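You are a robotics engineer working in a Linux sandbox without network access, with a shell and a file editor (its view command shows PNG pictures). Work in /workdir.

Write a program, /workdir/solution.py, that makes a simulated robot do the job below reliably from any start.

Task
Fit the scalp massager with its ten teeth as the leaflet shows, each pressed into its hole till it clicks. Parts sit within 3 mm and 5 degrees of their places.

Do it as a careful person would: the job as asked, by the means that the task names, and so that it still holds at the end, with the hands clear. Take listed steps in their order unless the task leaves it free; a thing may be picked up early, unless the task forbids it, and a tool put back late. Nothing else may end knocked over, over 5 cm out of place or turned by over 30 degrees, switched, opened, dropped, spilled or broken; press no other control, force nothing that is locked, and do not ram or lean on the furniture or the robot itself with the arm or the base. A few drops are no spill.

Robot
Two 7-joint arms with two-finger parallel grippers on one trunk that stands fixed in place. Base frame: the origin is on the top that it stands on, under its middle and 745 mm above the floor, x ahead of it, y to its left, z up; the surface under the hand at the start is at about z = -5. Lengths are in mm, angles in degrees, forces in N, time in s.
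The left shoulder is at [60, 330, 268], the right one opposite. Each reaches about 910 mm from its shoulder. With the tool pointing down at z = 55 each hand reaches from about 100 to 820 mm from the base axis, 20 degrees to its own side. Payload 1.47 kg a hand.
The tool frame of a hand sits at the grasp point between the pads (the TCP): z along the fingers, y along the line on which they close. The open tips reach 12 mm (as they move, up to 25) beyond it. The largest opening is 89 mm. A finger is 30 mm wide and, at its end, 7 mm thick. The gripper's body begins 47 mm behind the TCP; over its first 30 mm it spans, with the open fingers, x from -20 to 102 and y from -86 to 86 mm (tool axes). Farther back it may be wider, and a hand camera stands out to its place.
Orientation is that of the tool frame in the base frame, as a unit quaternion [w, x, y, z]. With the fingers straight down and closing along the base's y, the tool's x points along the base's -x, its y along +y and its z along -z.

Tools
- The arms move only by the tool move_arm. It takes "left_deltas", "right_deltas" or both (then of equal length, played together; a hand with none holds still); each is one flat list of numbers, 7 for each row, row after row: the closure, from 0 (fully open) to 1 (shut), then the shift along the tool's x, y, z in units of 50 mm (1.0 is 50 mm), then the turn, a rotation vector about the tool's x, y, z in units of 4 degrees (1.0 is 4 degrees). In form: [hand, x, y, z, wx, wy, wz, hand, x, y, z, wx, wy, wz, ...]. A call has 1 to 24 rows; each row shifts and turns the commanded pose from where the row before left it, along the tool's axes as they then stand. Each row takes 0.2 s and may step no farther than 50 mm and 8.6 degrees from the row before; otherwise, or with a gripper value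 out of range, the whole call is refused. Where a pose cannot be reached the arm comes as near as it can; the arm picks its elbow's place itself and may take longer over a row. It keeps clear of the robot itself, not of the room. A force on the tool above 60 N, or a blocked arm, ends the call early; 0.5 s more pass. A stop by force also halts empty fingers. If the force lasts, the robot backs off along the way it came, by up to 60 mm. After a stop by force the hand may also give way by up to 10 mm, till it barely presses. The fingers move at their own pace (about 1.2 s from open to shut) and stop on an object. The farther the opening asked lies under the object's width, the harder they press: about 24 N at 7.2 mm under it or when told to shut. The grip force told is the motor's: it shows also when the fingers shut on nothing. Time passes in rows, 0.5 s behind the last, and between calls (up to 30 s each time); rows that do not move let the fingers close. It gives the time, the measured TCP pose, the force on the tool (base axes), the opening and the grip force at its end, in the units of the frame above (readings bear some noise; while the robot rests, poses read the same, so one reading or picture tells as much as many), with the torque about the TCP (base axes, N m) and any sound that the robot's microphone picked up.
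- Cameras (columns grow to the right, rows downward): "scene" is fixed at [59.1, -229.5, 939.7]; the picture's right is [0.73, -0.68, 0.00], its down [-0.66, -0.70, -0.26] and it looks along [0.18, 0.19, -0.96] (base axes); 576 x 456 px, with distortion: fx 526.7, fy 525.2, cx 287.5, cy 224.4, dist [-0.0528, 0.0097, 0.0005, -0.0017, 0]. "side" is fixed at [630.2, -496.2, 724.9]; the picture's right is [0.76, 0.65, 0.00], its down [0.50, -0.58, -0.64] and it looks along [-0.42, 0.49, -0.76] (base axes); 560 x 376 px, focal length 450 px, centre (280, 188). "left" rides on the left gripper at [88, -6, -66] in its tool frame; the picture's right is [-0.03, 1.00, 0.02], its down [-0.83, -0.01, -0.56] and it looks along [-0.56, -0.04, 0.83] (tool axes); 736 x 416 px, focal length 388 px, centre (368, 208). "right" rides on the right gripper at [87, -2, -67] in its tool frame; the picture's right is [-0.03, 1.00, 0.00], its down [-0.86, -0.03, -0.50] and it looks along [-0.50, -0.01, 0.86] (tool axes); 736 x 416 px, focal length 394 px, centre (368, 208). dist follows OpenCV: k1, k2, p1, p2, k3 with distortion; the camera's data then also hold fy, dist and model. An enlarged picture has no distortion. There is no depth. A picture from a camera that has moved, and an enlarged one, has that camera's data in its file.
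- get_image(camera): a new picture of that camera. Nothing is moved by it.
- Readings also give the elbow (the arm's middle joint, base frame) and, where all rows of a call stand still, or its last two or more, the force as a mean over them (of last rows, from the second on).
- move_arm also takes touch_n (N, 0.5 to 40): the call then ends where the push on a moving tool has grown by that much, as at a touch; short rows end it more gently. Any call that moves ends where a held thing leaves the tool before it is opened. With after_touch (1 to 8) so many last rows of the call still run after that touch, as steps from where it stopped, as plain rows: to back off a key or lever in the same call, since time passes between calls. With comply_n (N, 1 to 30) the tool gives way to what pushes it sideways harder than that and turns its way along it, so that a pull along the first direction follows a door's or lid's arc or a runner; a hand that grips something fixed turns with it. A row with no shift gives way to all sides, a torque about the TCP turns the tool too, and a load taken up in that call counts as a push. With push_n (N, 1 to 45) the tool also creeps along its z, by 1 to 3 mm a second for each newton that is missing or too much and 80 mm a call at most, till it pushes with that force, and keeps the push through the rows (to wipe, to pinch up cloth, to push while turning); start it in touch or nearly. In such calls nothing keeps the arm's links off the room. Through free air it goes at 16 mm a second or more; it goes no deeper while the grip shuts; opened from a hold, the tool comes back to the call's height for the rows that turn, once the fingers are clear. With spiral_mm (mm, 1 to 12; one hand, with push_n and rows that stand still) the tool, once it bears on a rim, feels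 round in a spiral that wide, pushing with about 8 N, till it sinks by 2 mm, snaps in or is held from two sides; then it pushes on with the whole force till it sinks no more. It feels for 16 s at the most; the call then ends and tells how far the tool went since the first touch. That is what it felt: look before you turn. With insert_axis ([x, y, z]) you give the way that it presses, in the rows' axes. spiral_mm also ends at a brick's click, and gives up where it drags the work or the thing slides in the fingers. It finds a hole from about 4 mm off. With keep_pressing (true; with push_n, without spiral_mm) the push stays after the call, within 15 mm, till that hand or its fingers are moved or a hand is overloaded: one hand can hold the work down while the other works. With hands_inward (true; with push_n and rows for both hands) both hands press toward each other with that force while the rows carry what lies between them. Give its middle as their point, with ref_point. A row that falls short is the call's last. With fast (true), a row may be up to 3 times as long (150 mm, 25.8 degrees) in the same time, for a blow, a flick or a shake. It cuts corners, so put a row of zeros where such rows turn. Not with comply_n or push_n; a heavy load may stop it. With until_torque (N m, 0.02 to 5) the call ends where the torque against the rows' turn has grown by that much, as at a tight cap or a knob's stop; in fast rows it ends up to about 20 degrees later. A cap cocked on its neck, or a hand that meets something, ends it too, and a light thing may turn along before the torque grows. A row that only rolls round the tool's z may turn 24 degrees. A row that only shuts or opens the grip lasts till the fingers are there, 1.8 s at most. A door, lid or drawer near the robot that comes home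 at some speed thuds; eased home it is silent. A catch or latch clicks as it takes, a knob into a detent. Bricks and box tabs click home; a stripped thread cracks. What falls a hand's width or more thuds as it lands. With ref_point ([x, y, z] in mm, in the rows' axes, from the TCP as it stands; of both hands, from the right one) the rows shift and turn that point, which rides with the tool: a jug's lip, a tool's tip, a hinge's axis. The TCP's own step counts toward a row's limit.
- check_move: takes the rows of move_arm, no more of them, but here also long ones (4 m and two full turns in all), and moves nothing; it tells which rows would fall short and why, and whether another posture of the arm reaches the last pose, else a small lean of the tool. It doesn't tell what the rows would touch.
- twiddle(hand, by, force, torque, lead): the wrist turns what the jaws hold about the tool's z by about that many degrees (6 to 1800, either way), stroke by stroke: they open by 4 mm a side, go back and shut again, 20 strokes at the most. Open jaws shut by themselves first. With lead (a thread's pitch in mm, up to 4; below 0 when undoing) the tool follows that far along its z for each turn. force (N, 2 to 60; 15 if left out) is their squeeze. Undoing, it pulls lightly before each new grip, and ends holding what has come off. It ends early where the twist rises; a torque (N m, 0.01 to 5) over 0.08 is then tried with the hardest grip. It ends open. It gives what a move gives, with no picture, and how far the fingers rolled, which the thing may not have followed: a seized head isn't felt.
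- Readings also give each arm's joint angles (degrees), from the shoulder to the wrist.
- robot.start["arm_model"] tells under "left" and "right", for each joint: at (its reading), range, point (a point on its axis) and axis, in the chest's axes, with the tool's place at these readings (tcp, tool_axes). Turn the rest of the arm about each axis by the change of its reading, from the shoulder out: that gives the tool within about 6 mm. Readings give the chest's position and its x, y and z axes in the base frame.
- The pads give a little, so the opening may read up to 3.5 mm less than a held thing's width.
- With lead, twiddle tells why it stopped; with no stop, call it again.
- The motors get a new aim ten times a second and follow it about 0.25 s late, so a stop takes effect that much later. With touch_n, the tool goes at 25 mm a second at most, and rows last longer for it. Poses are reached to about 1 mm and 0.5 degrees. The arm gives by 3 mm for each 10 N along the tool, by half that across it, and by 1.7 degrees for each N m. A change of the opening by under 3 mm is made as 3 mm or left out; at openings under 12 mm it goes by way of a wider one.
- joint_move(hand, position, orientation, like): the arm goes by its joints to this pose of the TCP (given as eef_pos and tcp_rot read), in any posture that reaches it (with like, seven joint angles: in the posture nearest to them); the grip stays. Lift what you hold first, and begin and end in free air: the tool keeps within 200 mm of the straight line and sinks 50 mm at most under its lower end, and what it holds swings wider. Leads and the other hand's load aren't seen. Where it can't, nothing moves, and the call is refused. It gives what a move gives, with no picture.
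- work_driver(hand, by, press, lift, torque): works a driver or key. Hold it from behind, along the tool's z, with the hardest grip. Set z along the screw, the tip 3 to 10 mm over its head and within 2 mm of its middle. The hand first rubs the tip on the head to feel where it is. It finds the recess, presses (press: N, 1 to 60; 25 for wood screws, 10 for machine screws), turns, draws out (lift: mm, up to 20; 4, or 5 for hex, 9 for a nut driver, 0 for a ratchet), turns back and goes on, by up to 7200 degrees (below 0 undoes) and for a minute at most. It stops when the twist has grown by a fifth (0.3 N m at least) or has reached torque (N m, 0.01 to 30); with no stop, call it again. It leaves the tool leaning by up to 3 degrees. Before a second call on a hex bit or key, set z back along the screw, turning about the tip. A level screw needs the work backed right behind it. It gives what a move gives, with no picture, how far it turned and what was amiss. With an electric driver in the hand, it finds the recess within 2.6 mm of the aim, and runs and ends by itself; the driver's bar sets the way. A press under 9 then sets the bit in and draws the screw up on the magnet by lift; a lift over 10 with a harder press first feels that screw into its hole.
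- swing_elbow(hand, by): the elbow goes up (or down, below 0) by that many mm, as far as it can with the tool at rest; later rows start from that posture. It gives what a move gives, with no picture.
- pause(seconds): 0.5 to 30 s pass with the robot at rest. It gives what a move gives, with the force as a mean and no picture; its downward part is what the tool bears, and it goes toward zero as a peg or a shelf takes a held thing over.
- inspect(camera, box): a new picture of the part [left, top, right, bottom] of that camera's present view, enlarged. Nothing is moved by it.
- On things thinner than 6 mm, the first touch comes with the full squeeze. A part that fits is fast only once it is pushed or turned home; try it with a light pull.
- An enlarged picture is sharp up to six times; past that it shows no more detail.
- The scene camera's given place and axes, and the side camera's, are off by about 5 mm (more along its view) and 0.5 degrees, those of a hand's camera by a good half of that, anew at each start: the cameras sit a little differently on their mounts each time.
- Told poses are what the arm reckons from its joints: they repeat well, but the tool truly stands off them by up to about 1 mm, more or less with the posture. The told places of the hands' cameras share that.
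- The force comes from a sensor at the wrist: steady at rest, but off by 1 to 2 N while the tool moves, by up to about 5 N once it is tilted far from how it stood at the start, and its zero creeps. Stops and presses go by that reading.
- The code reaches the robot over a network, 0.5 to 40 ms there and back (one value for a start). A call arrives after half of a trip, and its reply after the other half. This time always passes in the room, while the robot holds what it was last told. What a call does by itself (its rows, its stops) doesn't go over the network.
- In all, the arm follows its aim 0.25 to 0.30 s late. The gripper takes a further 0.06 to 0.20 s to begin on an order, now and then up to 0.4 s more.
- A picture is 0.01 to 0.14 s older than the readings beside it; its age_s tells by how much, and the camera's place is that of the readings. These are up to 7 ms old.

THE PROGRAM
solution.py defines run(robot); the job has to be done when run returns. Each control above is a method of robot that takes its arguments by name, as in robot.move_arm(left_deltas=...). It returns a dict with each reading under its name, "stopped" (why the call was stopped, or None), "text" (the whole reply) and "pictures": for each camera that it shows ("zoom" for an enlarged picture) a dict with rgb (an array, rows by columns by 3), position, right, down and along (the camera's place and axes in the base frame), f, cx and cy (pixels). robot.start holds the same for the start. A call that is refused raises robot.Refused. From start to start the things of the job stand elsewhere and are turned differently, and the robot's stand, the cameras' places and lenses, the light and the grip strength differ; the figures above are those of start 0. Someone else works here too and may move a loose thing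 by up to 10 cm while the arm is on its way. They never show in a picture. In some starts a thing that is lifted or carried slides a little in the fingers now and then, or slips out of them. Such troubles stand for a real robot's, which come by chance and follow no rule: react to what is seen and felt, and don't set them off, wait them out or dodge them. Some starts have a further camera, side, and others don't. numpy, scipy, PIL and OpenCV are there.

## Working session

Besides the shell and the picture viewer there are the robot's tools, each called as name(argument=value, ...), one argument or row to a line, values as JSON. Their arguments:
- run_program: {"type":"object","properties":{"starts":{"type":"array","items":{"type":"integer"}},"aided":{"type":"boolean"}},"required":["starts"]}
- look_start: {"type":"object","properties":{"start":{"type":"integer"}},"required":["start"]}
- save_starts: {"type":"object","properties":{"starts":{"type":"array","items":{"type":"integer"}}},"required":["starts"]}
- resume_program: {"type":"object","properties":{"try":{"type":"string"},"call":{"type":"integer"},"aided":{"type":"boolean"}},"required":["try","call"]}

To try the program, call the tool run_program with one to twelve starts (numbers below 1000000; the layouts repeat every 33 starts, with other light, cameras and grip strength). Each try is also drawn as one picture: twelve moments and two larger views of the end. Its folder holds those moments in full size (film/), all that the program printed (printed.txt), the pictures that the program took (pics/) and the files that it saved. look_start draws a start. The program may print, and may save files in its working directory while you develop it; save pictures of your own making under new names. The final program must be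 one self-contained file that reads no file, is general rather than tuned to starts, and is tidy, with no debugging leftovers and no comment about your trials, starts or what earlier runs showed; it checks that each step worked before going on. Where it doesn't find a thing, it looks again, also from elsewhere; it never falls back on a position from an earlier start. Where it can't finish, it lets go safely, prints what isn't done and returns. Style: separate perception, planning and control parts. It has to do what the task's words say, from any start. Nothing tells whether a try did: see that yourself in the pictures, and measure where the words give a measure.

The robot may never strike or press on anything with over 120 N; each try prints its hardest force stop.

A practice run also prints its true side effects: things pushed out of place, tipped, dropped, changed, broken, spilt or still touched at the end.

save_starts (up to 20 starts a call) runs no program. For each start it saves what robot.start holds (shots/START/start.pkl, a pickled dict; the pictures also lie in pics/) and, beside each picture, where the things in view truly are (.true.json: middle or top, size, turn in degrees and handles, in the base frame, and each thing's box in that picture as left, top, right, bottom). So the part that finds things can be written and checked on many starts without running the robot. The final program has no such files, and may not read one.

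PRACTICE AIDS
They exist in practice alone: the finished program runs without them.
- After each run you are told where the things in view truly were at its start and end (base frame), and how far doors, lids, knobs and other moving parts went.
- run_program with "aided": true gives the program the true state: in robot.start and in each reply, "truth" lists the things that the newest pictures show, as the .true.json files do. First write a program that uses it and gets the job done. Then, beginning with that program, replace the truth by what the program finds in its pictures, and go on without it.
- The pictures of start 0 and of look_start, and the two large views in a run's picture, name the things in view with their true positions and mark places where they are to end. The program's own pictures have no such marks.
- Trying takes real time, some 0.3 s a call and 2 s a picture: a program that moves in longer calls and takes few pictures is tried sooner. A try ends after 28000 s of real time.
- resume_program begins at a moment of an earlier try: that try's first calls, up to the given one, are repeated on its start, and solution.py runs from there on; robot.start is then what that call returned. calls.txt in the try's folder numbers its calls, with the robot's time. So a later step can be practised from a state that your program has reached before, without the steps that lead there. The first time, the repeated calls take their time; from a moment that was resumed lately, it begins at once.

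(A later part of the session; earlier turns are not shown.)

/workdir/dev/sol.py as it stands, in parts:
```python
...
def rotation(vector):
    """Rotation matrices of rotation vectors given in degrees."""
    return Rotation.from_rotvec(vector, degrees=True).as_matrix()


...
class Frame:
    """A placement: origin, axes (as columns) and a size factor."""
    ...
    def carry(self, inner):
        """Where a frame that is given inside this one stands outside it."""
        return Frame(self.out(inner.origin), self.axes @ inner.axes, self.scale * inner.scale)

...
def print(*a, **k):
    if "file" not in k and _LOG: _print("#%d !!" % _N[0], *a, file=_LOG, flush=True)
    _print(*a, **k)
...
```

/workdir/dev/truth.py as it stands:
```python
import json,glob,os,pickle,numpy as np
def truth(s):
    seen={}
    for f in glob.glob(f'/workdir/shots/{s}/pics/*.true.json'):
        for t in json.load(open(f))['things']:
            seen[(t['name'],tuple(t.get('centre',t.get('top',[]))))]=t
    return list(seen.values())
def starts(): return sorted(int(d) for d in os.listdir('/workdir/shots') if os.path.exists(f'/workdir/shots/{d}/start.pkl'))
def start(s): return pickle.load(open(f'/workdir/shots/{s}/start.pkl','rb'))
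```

```bash
cd /workdir && cat runs/010_start0/log.txt | cut -c1-200 | sed -n 17,150p; tail -1 runs/010_start0/log.txt
```

```text
#26 confirm [[191.3 66.4 -0.272] 81.9 0.875 156]
#26 pick right 1.7 [374.8 58.2 20.6 -83.1 59.6 7.2] 24.0 [-12.9 0 20.0] True
#32 lying [[372.4 78.8 -0.214] -82.9 0.935 170]
#38 ground -1.5 [-0.1 -0.3 2.5]
#40 grip 9.6 10.1 [-0.3 -0.4 2.2] [-0.568 0.929 -0.718 -0.114 -0.061 -0.147]
#41 insert 0.552 [345.3 -75.0 47.4 178.5 0.679 31.3]
#44 held [-0.462 -0.519 0.415] [0.625 0.316 -0.379] 0.809 71
#45 sight [far 3] [325.1 -75.2 14.8] [0.425 -0.217 0.18] [0.584 0.94] 356
#47 held [0.026 -0.008 0.017] [0.052 0.739 -0.019] 0.843 73
#48 sight [far 3] [325.1 -75.0 15.1] [0.029 0.121 0.231] [0.638 0.934] 352
#53 depth 8.5 [-0.1 -1.6 1] [-0.751 0.658 -8.5 0.168 -0.203 0.069]
#55 press right 0.107 [325.1 -75.0 69.6 225.0 0 0]
#59 sight [far 3] [324.3 -74.3 14.9] [-0.835 0.75 -0.166] [0.303 0.964 0.471] 346
#64 top [0.34 -0.01 1.4 -359.5 -0.273 -0.239]
#64   F [-0.4 0.3 1] [0.34 -0.01 1.4] 0
#65   F [-0.4 0.1 5.0] [0.54 0.09 1.08] 0
#66   F [-0.1 -0.5 9.8] [0.54 1.9 0.281] 0
#67   heard snap
#67   F [-0.9 -1 11.8] [0.54 0.69 -0.319] 1
#69 pick right 6.4 [181.3 67.9 17.1 -8.1 0 0] 51.4 [-10.0 0 17.4] False
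#73 lying [[191.5 66.1 0.133] 82.3 0.879 157]
#77 ground -0.542 [0.1 -0.4 0.9]
#79 grip 39.6 39.4 [0 -0.2 0.6] [-0.395 0.653 2.0 0.038 0.198 -0.473]
#80 rest 1.07 [395.8 29.9 18.9 330.0 0.004 -0.512]
#88 confirm [[404.7 26.1 0.753] 60.1 0.894 157]
#88 pick left 0.798 [415.2 44.3 21.6 60.1 -52.0 29.9] 24.0 [-12.9 0 20.0] True
#94 lying [[405.8 25.8 1.18] 60.0 0.834 166]
#97 ground -1.4 [1.3 -0.1 1.1]
#99 grip 9.2 10.1 [1.5 0.1 0.4] [-0.112 -0.333 -0.367 -0.195 0.263 0.213]
#100 insert 0.351 [278.1 -63.8 48.2 -1.14 -0.368 -31.6]
#106 held [-0.074 0.387 0.413] [-0.54 0.613 0.335] 0.827 66
#107 sight [near 3] [298.9 -63.9 15.5] [-0.295 0.315 0.59] [0.356 0.886 0.855] 373
#109 held [-0.779 0.118 1.16] [-0.531 -0.287 0.336] 0.762 71
#110 sight [near 3] [298.7 -63.9 15.6] [-0.183 0.01 0.099] [0.719 0.854 0.898] 328
#115 depth 8.7 [-1.1 0.8 0.4] [-0.092 -0.867 -8.7 0.065 0.013 -0.053]
#117 press left 0.113 [298.7 -63.9 70.1 60.0 0 0]
#121 sight [near 3] [298.2 -64.7 16.0] [-0.527 -0.829 0.355] [0.539 0.854 0.537] 225
#123 top [0.931 -0.214 0.938 -0.098 0.114 -0.199]
#123   F [0.1 -0.1 0.6] [0.931 -0.214 0.938] 0
#124   F [0.5 0.1 3.6] [0.031 -0.914 0.738] 0
#125   F [0.4 0.1 6.7] [0.331 -0.514 0.538] 0
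#126   F [0.2 -0.1 10.0] [0.031 -1.01 0.438] 0
#127   F [0 0.1 11.4] [-0.669 -0.014 0.238] 0
#128   heard snap
#128   F [-0.2 -0.9 12.8] [0.131 0.086 -1.06] 1
#130 pick right 0.344 [322.0 121.6 62.8 195.0 0 0] 24.0 [-5.0 0 21.8] True
#136 sight 2 [316.2 119.7 13.1] [-0.992 -0.585 -0.567] [0.641 0 0.74] 127
#139 grip 9.2 10.1 [0.4 -0.5 0.4] [-0.133 0.194 0.328 -360.3 0.099 0.128]
#140 insert 0.331 [323.4 -50.6 68.0 -91.0 -0.097 0.13]
#143 held [0.648 0.014 0.367] [-0.279 0.725 -0.001] 0.549 84
#144 sight [far 2] [323.3 -55.2 15.6] [-0.334 0.333 -0.349] [0.867 0.905 0.836] 269
#146 held [-0.59 -0.299 0.759] [0.053 0.364 -0.003] 0.538 85
#147 sight [far 2] [323.7 -54.9 15.4] [0.433 0.282 -0.233] [0.925 0.88 0.708] 227
#152 depth 2.3 [0 -0.9 0.4] [-0.381 0.596 -2.3 -0.256 -0.438 -0.194]
#155 held [-0.331 -0.287 0.259] [0.453 0.071 -0.01] 0.603 82
#156 sight [far 2] [323.4 -54.8 15.4] [-0.339 0.066 0.053] [0.911 0.889 0.739] 224
#161 depth 9.5 [0 -0.4 0.5] [1.03 0.017 -9.5 -0.174 -0.279 0.174]
#163 press right 0.228 [323.4 -54.8 78.0 270.0 0 0]
#167 sight [far 2] [324.1 -54.2 15.5] [0.761 0.62 0.118] [0.838 0.91 0.734] 241
#169 top [0.071 -0.097 0.458 -359.7 0.162 0]
#169   F [0.2 -0.1 0.3] [0.071 -0.097 0.458] 0
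#170   F [0.1 -0.6 3.7] [0.671 0.703 0.258] 0
#171   F [0.2 -0.2 7.6] [0.871 1.1 -0.042] 0
#172   F [0.2 0.4 10.0] [0.771 1.2 -0.142] 0
#173   heard snap
#173   F [0.3 -0.5 12.4] [0.271 -0.097 -1.2] 1
#175 pick right 0.354 [297.8 73.1 62.3 300.0 0 0] 24.0 [5.0 0 21.8] True
#179 sight 4 [296.1 77.2 13.0] [0.747 -0.223 -0.055] [0.56 0.43 0.676] 124
#183 grip 9.2 10.1 [0 -0.5 0.6] [-0.088 0.149 0.083 -360.1 0 -0]
#184 insert 0.209 [323.4 -97.5 67.3 -90.9 0 0]
#187 held [0.344 -0.126 -0.457] [0.17 0.053 0] 0.527 84
#188 sight [far 4] [323.3 -93.0 15.4] [-0.206 -0.343 -0.166] [0.766 0.909 0.721] 213
#190 held [-0.139 0.022 0.155] [0.072 0.24 0.001] 0.703 86
#191 sight [far 4] [323.4 -92.9 15.5] [0.096 0.095 0.093] [0.832 0.909 0.738] 144
#196 depth 8.2 [0.1 -0.5 1.2] [0.111 0.205 -8.2 -0.049 -0.195 -0.407]
#198 press right 0.224 [323.4 -92.9 78.1 255.0 0 0]
#202 sight [far 4] [323.6 -92.7 15.4] [0.227 0.173 -0.084] [0.663 0.854 0.683] 205
#204 top [0.074 0 0.716 -359.8 0.272 0.21]
#204   F [0 0 0.7] [0.074 0 0.716] 0
#205   F [-0.1 0 4.0] [0.974 0.6 0.616] 0
#206   F [-0.2 -0.1 7.9] [0.474 1.7 -0.084] 0
#207   F [-0.1 0 10.3] [0.274 0.2 0.016] 0
#208   heard snap
#208   F [-0.2 -0.6 13.2] [0.074 -0.3 -0.884] 1
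#210 pick left 0.849 [279.9 -304.1 62.8 75.0 0 0] 24.0 [5.0 0 21.8] True
#213 pick left 0.85 [281.1 -304.6 62.8 60.0 0 0] 24.0 [5.0 0 21.8] True
#215 pick left 0.851 [278.6 -303.9 62.8 90.0 0 0] 24.0 [5.0 0 21.8] True
#217 pick left 0.855 [277.3 -304.1 62.8 105.0 0 0] 24.0 [5.0 0 21.8] True
#219 pick left 0.862 [282.9 -306.4 62.8 30.0 0 0] 24.0 [5.0 0 21.8] True
#221 pick left 0.863 [282.1 -305.4 62.8 45.0 0 0] 24.0 [5.0 0 21.8] True
#223 pick left 0.865 [276.1 -304.6 62.8 120.0 0 0] 24.0 [5.0 0 21.8] True
#225 pick left 0.872 [283.4 -307.7 62.8 15.0 0 0] 24.0 [5.0 0 21.8] True
#227 pick left 0.877 [275.1 -305.4 62.8 135.0 0 0] 24.0 [5.0 0 21.8] True
#229 pick left 0.883 [283.6 -308.9 62.8 0 0 0] 24.0 [5.0 0 21.8] True
#231 pick left 0.89 [274.3 -306.4 62.8 150.0 0 0] 24.0 [5.0 0 21.8] True
#233 pick left 0.903 [273.8 -307.7 62.8 165.0 0 0] 24.0 [5.0 0 21.8] True
#235 !! Hole 2 of the near row: no medium tooth is in reach; trying again.
#235 pick left 0.849 [279.9 -304.1 62.8 75.0 0 0] 24.0 [5.0 0 21.8] True
#237 pick left 0.85 [281.1 -304.6 62.8 60.0 0 0] 24.0 [5.0 0 21.8] True
#239 pick left 0.851 [278.6 -303.9 62.8 90.0 0 0] 24.0 [5.0 0 21.8] True
#241 pick left 0.855 [277.3 -304.1 62.8 105.0 0 0] 24.0 [5.0 0 21.8] True
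#243 pick left 0.862 [282.9 -306.4 62.8 30.0 0 0] 24.0 [5.0 0 21.8] True
#245 pick left 0.863 [282.1 -305.4 62.8 45.0 0 0] 24.0 [5.0 0 21.8] True
#247 pick left 0.865 [276.1 -304.6 62.8 120.0 0 0] 24.0 [5.0 0 21.8] True
#249 pick left 0.872 [283.4 -307.7 62.8 15.0 0 0] 24.0 [5.0 0 21.8] True
#251 pick left 0.877 [275.1 -305.4 62.8 135.0 0 0] 24.0 [5.0 0 21.8] True
#253 pick left 0.883 [283.6 -308.9 62.8 0 0 0] 24.0 [5.0 0 21.8] True
#255 pick left 0.89 [274.3 -306.4 62.8 150.0 0 0] 24.0 [5.0 0 21.8] True
#257 pick left 0.903 [273.8 -307.7 62.8 165.0 0 0] 24.0 [5.0 0 21.8] True
#259 !! Hole 2 of the near row: no medium tooth is in reach; trying again.
#259 pick left 0.849 [279.9 -304.1 62.8 75.0 0 0] 24.0 [5.0 0 21.8] True
#261 pick left 0.85 [281.1 -304.6 62.8 60.0 0 0] 24.0 [5.0 0 21.8] True
#263 pick left 0.851 [278.6 -303.9 62.8 90.0 0 0] 24.0 [5.0 0 21.8] True
#265 pick left 0.855 [277.3 -304.1 62.8 105.0 0 0] 24.0 [5.0 0 21.8] True
#267 pick left 0.862 [282.9 -306.4 62.8 30.0 0 0] 24.0 [5.0 0 21.8] True
#269 pick left 0.863 [282.1 -305.4 62.8 45.0 0 0] 24.0 [5.0 0 21.8] True
#271 pick left 0.865 [276.1 -304.6 62.8 120.0 0 0] 24.0 [5.0 0 21.8] True
#273 pick left 0.872 [283.4 -307.7 62.8 15.0 0 0] 24.0 [5.0 0 21.8] True
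#275 pick left 0.877 [275.1 -305.4 62.8 135.0 0 0] 24.0 [5.0 0 21.8] True
#277 pick left 0.883 [283.6 -308.9 62.8 0 0 0] 24.0 [5.0 0 21.8] True
#279 pick left 0.89 [274.3 -306.4 62.8 150.0 0 0] 24.0 [5.0 0 21.8] True
#281 pick left 0.903 [273.8 -307.7 62.8 165.0 0 0] 24.0 [5.0 0 21.8] True
#283 !! Hole 2 of the near row: no medium tooth is in reach; trying again.
#283 pick left 0.849 [279.9 -304.1 62.8 75.0 0 0] 24.0 [5.0 0 21.8] True
#285 pick left 0.85 [281.1 -304.6 62.8 60.0 0 0] 24.0 [5.0 0 21.8] True
#287 pick left 0.851 [278.6 -303.9 62.8 90.0 0 0] 24.0 [5.0 0 21.8] True
#289 pick left 0.855 [277.3 -304.1 62.8 105.0 0 0] 24.0 [5.0 0 21.8] True
#291 pick left 0.862 [282.9 -306.4 62.8 30.0 0 0] 24.0 [5.0 0 21.8] True
#293 pick left 0.863 [282.1 -305.4 62.8 45.0 0 0] 24.0 [5.0 0 21.8] True
#295 pick left 0.865 [276.1 -304.6 62.8 120.0 0 0] 24.0 [5.0 0 21.8] True
#297 pick left 0.872 [283.4 -307.7 62.8 15.0 0 0] 24.0 [5.0 0 21.8] True
#299 pick left 0.877 [275.1 -305.4 62.8 135.0 0 0] 24.0 [5.0 0 21.8] True
#301 pick left 0.883 [283.6 -308.9 62.8 0 0 0] 24.0 [5.0 0 21.8] True
#303 pick left 0.89 [274.3 -306.4 62.8 150.0 0 0] 24.0 [5.0 0 21.8] True
#451 real 441.9 cpu 98.5
```

View /workdir/runs/010_start0/film.png

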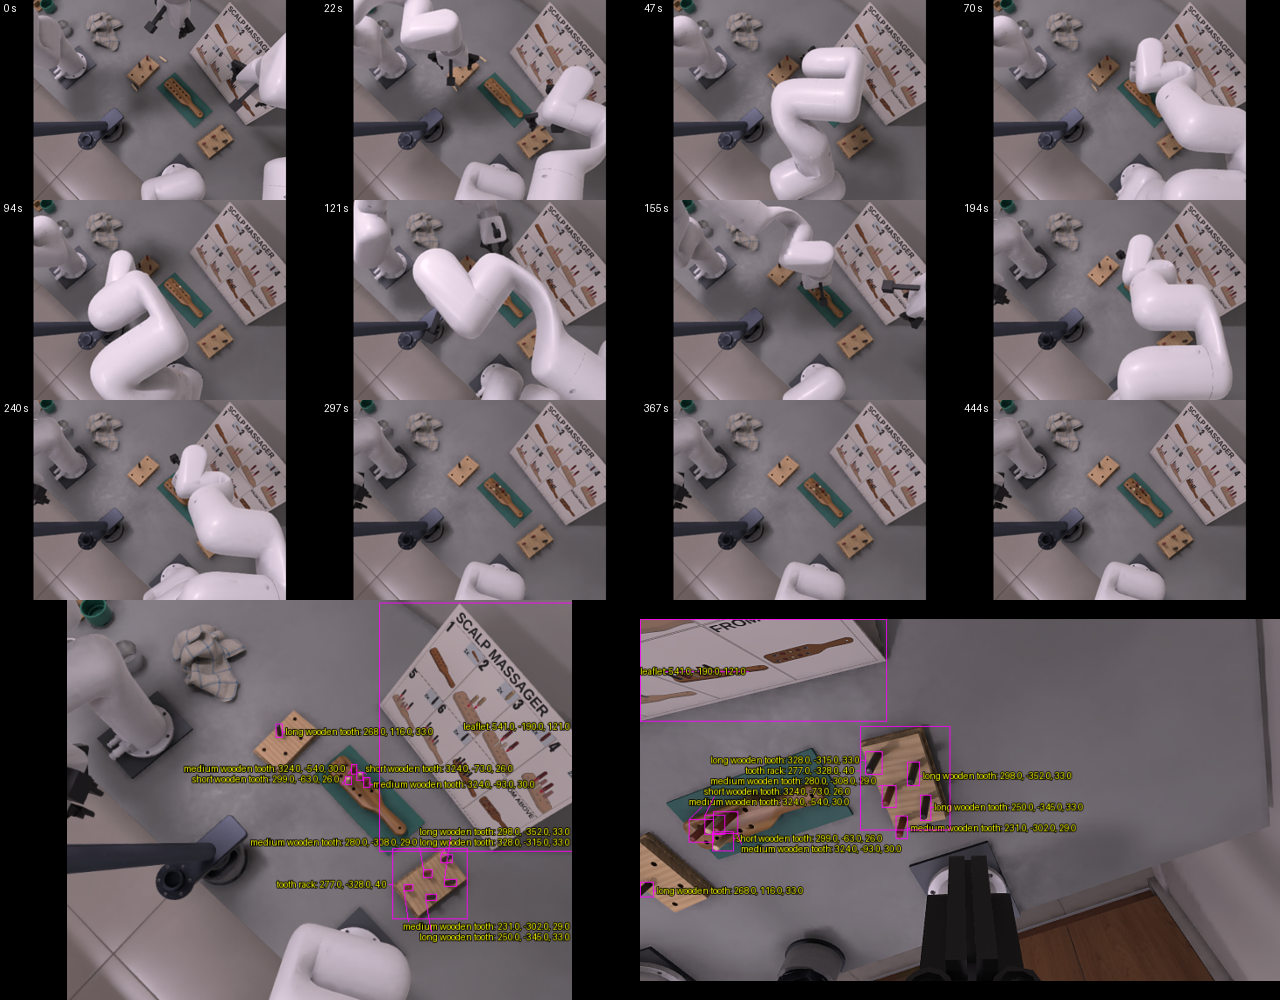

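```bash
cd /workdir/dev && cat > t2.py <<'E'
from off import *
import pickle
np.set_printoptions(precision=2,suppress=True,linewidth=200)
calls,views=pickle.load(open('/workdir/runs/010_start0/calls.pkl','rb'))
def tool(r,h):
    w,x,y,z=r[h+'_tcp_rot']; return Frame(r[h+'_eef_pos'],Rotation.from_quat([x,y,z,w]).as_matrix())
last=calls[0][2]
for i,(n,k,r) in enumerate(calls[:205]):
    if n!='move_arm': continue
    h='left' if 'left_deltas' in k else 'right'
    rows=np.array(k[h+'_deltas']).reshape(-1,7)
    f=tool(last,h); f0=f
    for row in rows: f=f.carry(Frame(row[1:4]*50,rotation(row[4:]*4)))
    g=tool(r,h)
    if (32<i<69 or 144<i<162 or 188<i<197) : print(i,len(rows),'cmd',f.origin-f0.origin,Rotation.from_matrix(f.axes@f0.axes.T).as_rotvec(degrees=True),'err',g.origin-f.origin,Rotation.from_matrix(g.axes@f.axes.T).as_rotvec(degrees=True),'dj',np.array(r[h+'_joint angles'])-last[h+'_joint angles'],'S' if r['stopped'] else '')
    last=r
E
python3 t2.py
```

```text
33 2 cmd [ -0.63  -1.23 -13.28] [-0.11  0.06  0.05] err [-0.07 -0.67 -0.52] [-0.12  0.01 -0.2 ] dj [-1.   2.3  1.1 -0.3  1.4  1.  -1.4] 
34 2 cmd [0.07 0.67 0.52] [ 0.12 -0.01  0.2 ] err [-0.27 -0.57  0.08] [-0.12  0.01 -0.2 ] dj [ 0.  -0.2 -0.1  0.1 -0.1  0.   0. ] 
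35 2 cmd [ 0.27  0.57 -0.08] [ 0.12 -0.01  0.2 ] err [ 0.53 -0.07 -0.12] [-0.15  0.02  0.28] dj [-0.2  0.4  0.1 -0.5 -0.5  0.3  0.2] 
36 2 cmd [-0.53  0.07  0.12] [ 0.15 -0.02 -0.28] err [-0.27  0.83  0.28] [-0.14 -0.1  -0.16] dj [ 0.2 -0.3  0.1  0.3  0.7 -0.4 -0.1] 
37 7 cmd [  0.     0.   -20.28] [0. 0. 0.] err [-0.1   0.3   0.08] [ 0.18  0.05 -0.07] dj [-1.6  3.7  1.8 -1.   2.2  1.6 -2. ] 
38 12 cmd [ 0.    0.   -7.08] [0. 0. 0.] err [-0.1   0.    1.48] [0. 0. 0.] dj [-0.4  1.   0.5 -0.4  0.6  0.5 -0.5] S
39 1 cmd [0.  0.  0.9] [0. 0. 0.] err [-0.1 -0.2 -0.2] [-0.11  0.02  0.11] dj [ 0.  -0.1 -0.1  0.1 -0.1 -0.2  0.1] 
40 1 cmd [0. 0. 0.] [0. 0. 0.] err [0.  0.  0.1] [0. 0. 0.] dj [ 0.  -0.1  0.   0.   0.   0.   0. ] 
41 4 cmd [ 0.  0. 24.] [0. 0. 0.] err [0.1 0.3 0.8] [0. 0. 0.] dj [ 1.3 -4.8 -1.4  1.3 -2.9 -2.4  2.2] 
43 22 cmd [ -29.22 -134.12   31.21] [-74.81  67.76 -74.93] err [ 0.42  0.02 -1.81] [0.18 0.15 0.36] dj [ 15.1   2.7 -20.8 -15.1 -69.   12.8 154.7] 
46 2 cmd [ 0.83 -0.2  -7.01] [-0.9   0.18 -0.15] err [-0.43  0.1  -0.09] [ 0.3  -0.28 -0.27] dj [-0.6  1.1  0.7 -0.1  0.6 -0.4  0.2] 
49 2 cmd [  0.95   0.04 -10.93] [-0.34  1.03  0.28] err [ 0.05 -0.34  0.43] [-0.1  -0.04  0.2 ] dj [-2.1  2.1  2.  -1.3  0.8  0.6 -1. ] 
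50 2 cmd [-0.05  0.34 -0.43] [ 0.1   0.04 -0.2 ] err [ 0.05 -0.64  0.23] [-0.15  0.07 -0.38] dj [ 0.   0.   0.   0.2  0.2 -0.1  0.3] 
51 2 cmd [-0.05  0.64 -0.23] [ 0.15 -0.07  0.38] err [0.65 0.46 0.03] [-0.1   0.07  0.2 ] dj [-0.2  0.2  0.2 -0.4 -0.2  0.2 -0.2] 
52 2 cmd [-0.65 -0.46 -0.03] [ 0.1  -0.07 -0.2 ] err [-0.85  0.46  0.13] [-0.1   0.07  0.2 ] dj [ 0.2 -0.3 -0.1  0.3  0.  -0.2  0. ] 
53 12 cmd [  0.     0.   -11.24] [0. 0. 0.] err [0.1  0.2  0.64] [0. 0. 0.] dj [-0.9  1.3  1.3  0.   1.  -0.9 -0.7] S
54 1 cmd [0. 0. 0.] [0. 0. 0.] err [ 0.  -0.1  0. ] [0. 0. 0.] dj [0. 0. 0. 0. 0. 0. 0.] 
55 4 cmd [ 0.  0. 40.] [0. 0. 0.] err [-0.4 -1.3  0.1] [ 0.08 -0.11 -0.14] dj [ 2.5 -5.7 -3.4 -0.2 -4.7  2.8  3.5] 
57 20 cmd [-20.81   0.76  11.78] [ 13.25 -30.42  45.17] err [0.71 0.64 0.12] [ 0.06  0.15 -0.18] dj [ 20.3 -44.7  -4.3  29.  -57.2 -42.2   6.7] 
58 1 cmd [0. 0. 0.] [0. 0. 0.] err [-0.3  0.3  0.5] [0. 0. 0.] dj [-0.1 -0.1  0.2  0.  -0.1  0.2  0.1] 
60 2 cmd [ -1.24  -0.19 -20.78] [-0.06 -0.15  0.18] err [-0.06 -0.51 -0.82] [ 0.11  0.04 -0.08] dj [ 3.9  5.5 -4.   1.6  5.6 -5.6 -4.4] 
61 2 cmd [0.06 0.51 0.82] [-0.11 -0.04  0.08] err [ 0.14 -0.51  0.08] [ 0.11  0.04 -0.08] dj [-0.4 -0.4  0.3  0.  -0.5  0.2  0.4] 
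62 2 cmd [-0.14  0.51 -0.08] [-0.11 -0.04  0.08] err [0.04 0.89 0.08] [ 0.11  0.04 -0.08] dj [ 0.4  0.4 -0.1 -0.2  0.6  0.  -0.3] 
63 2 cmd [-0.04 -0.89 -0.08] [-0.11 -0.04  0.08] err [-0.06 -0.61 -0.22] [-0.23 -0.34  0.54] dj [-0.5 -0.3  0.5  0.2 -1.2  0.1  0.5] 
64 12 cmd [  0.     0.   -11.78] [0. 0. 0.] err [0.4  0.6  5.38] [-0.04  0.11 -0.  ] dj [ 1.7  2.6 -1.5  0.2  3.5 -1.8 -2.6] S
65 1 cmd [-0.32  0.04 -2.  ] [0. 0. 0.] err [0.52 0.06 1.7 ] [ 0.09 -0.21 -0.15] dj [ 0.   0.1  0.   0.1  0.1 -0.2 -0.1] 
66 1 cmd [-0.64 -0.04 -2.  ] [0. 0. 0.] err [0.64 1.84 1.2 ] [ 0.15 -0.06  0.  ] dj [ 0.4  0.5 -0.2 -0.1  0.8 -0.4 -0.4] 
67 1 cmd [-0.76 -1.57 -2.  ] [0. 0. 0.] err [0.76 0.37 1.4 ] [0. 0. 0.] dj [-0.2 -0.1  0.   0.2  0.  -0.2 -0.1] 
68 2 cmd [1.73 1.56 6.  ] [0. 0. 0.] err [-2.23 -2.66 -4.9 ] [-0.24  0.27  0.04] dj [-0.5 -0.4  0.4 -0.1 -0.8  0.7  0.5] 
145 2 cmd [ -0.72   1.15 -39.67] [-0.58  0.17 -0.31] err [0.92 0.55 0.27] [ 0.17 -0.42 -0.33] dj [ 1.   7.6 -0.9  1.9  6.1 -7.6 -3.8] 
148 2 cmd [ -0.22   0.7  -10.79] [-0.53  0.37  0.33] err [-0.48 -0.   -0.41] [0.05 0.13 0.31] dj [ 0.2  2.9  0.2 -0.2  3.4 -1.3 -2.9] 
149 2 cmd [0.48 0.   0.41] [-0.05 -0.13 -0.31] err [-0.58 -0.    0.39] [0.05 0.13 0.31] dj [-0.1 -0.2  0.   0.  -0.2  0.2  0.1] 
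150 2 cmd [ 0.58  0.   -0.39] [-0.05 -0.13 -0.31] err [ 0.92 -0.   -0.51] [-0.03  0.2  -0.34] dj [-0.1  0.4  0.  -0.2  0.5 -0.1  0. ] 
151 2 cmd [-0.92  0.    0.51] [ 0.03 -0.2   0.34] err [-0.88 -0.    0.59] [-0.44 -0.2  -0.25] dj [ 0.2 -0.4  0.2  0.2 -1.4  0.1  1.4] 
152 12 cmd [  0.     0.   -11.69] [0. 0. 0.] err [0.5  0.6  6.79] [0. 0. 0.] dj [-0.2  1.2  0.2  0.   1.4 -0.8 -1. ] S
153 1 cmd [0. 0. 6.] [0. 0. 0.] err [ 0.5 -0.9  0.1] [0. 0. 0.] dj [-0.2 -1.4  0.  -0.1 -1.6  1.1  1. ] 
154 2 cmd [-0.12  0.3   9.21] [0.44 0.2  0.25] err [-0.58  0.4   0.09] [ 0.29 -0.28  0.31] dj [-0.3 -2.3  0.1  0.1 -1.7  1.1  0.7] 
157 2 cmd [  0.06   0.08 -10.79] [-0.37 -0.17 -0.31] err [0.34 0.12 0.59] [-0.2   0.25 -0.34] dj [ 0.1  2.6  0.3 -0.1  2.1 -1.4 -0.8] 
158 2 cmd [-0.34 -0.12 -0.59] [ 0.2  -0.25  0.34] err [ 0.34 -0.18 -0.61] [ 0.12 -0.07  0.15] dj [-0.1 -0.2  0.   0.6 -0.3 -0.9 -0.3] 
159 2 cmd [-0.34  0.18  0.61] [-0.12  0.07 -0.15] err [-1.26  0.12  0.59] [ 0.12 -0.07  0.31] dj [ 0.1 -0.5  0.1  0.1 -0.5  0.2  0.6] 
160 2 cmd [ 1.26 -0.12 -0.59] [-0.12  0.07 -0.31] err [ 1.04 -0.38 -0.61] [-0.28  0.17 -0.18] dj [-0.2  0.9 -0.1 -0.7  1.   0.5 -0.6] 
161 11 cmd [  0.    0.  -10.5] [0. 0. 0.] err [ 0.   0.4 -0.4] [0. 0. 0.] dj [-0.3  2.4  0.6  0.4  2.9 -2.1 -2.1] 
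189 3 cmd [ -0.02  -0.78 -48.61] [ 0.11 -0.01  0.21] err [-0.18  0.28 -0.79] [-0.03 -0.07 -0.05] dj [  1.7   8.6  -3.    3.4   4.3 -11.2  -3.9] 
192 2 cmd [ 0.19  0.19 -9.94] [-0.21  0.01  0.05] err [ 0.41  0.51 -0.06] [ 0.21 -0.01 -0.05] dj [ 0.7  2.3 -0.6  0.3  2.  -2.3 -1.5] 
193 2 cmd [-0.41 -0.51  0.06] [-0.21  0.01  0.05] err [-0.59 -0.39 -0.06] [-0.19  0.4   0.44] dj [ 0.1  0.1  0.  -0.2  0.2  0.7 -0.6] 
194 2 cmd [0.59 0.39 0.06] [ 0.19 -0.4  -0.44] err [0.31 0.01 0.84] [ 0.21 -0.01 -0.05] dj [-0.2 -0.3  0.1  0.2 -0.4 -0.5  0.7] 
195 2 cmd [-0.31 -0.01 -0.84] [-0.21  0.01  0.05] err [ 0.41  0.21 -0.26] [-0.19 -0.41 -0.05] dj [-0.1  0.3  0.4  0.1 -0.6 -0.3  0.7] 
196 11 cmd [  0.     0.   -10.84] [0. 0. 0.] err [-0.3   0.    0.94] [0. 0. 0.] dj [ 0.5  2.2 -0.4  0.4  2.2 -2.2 -1.5] S
```

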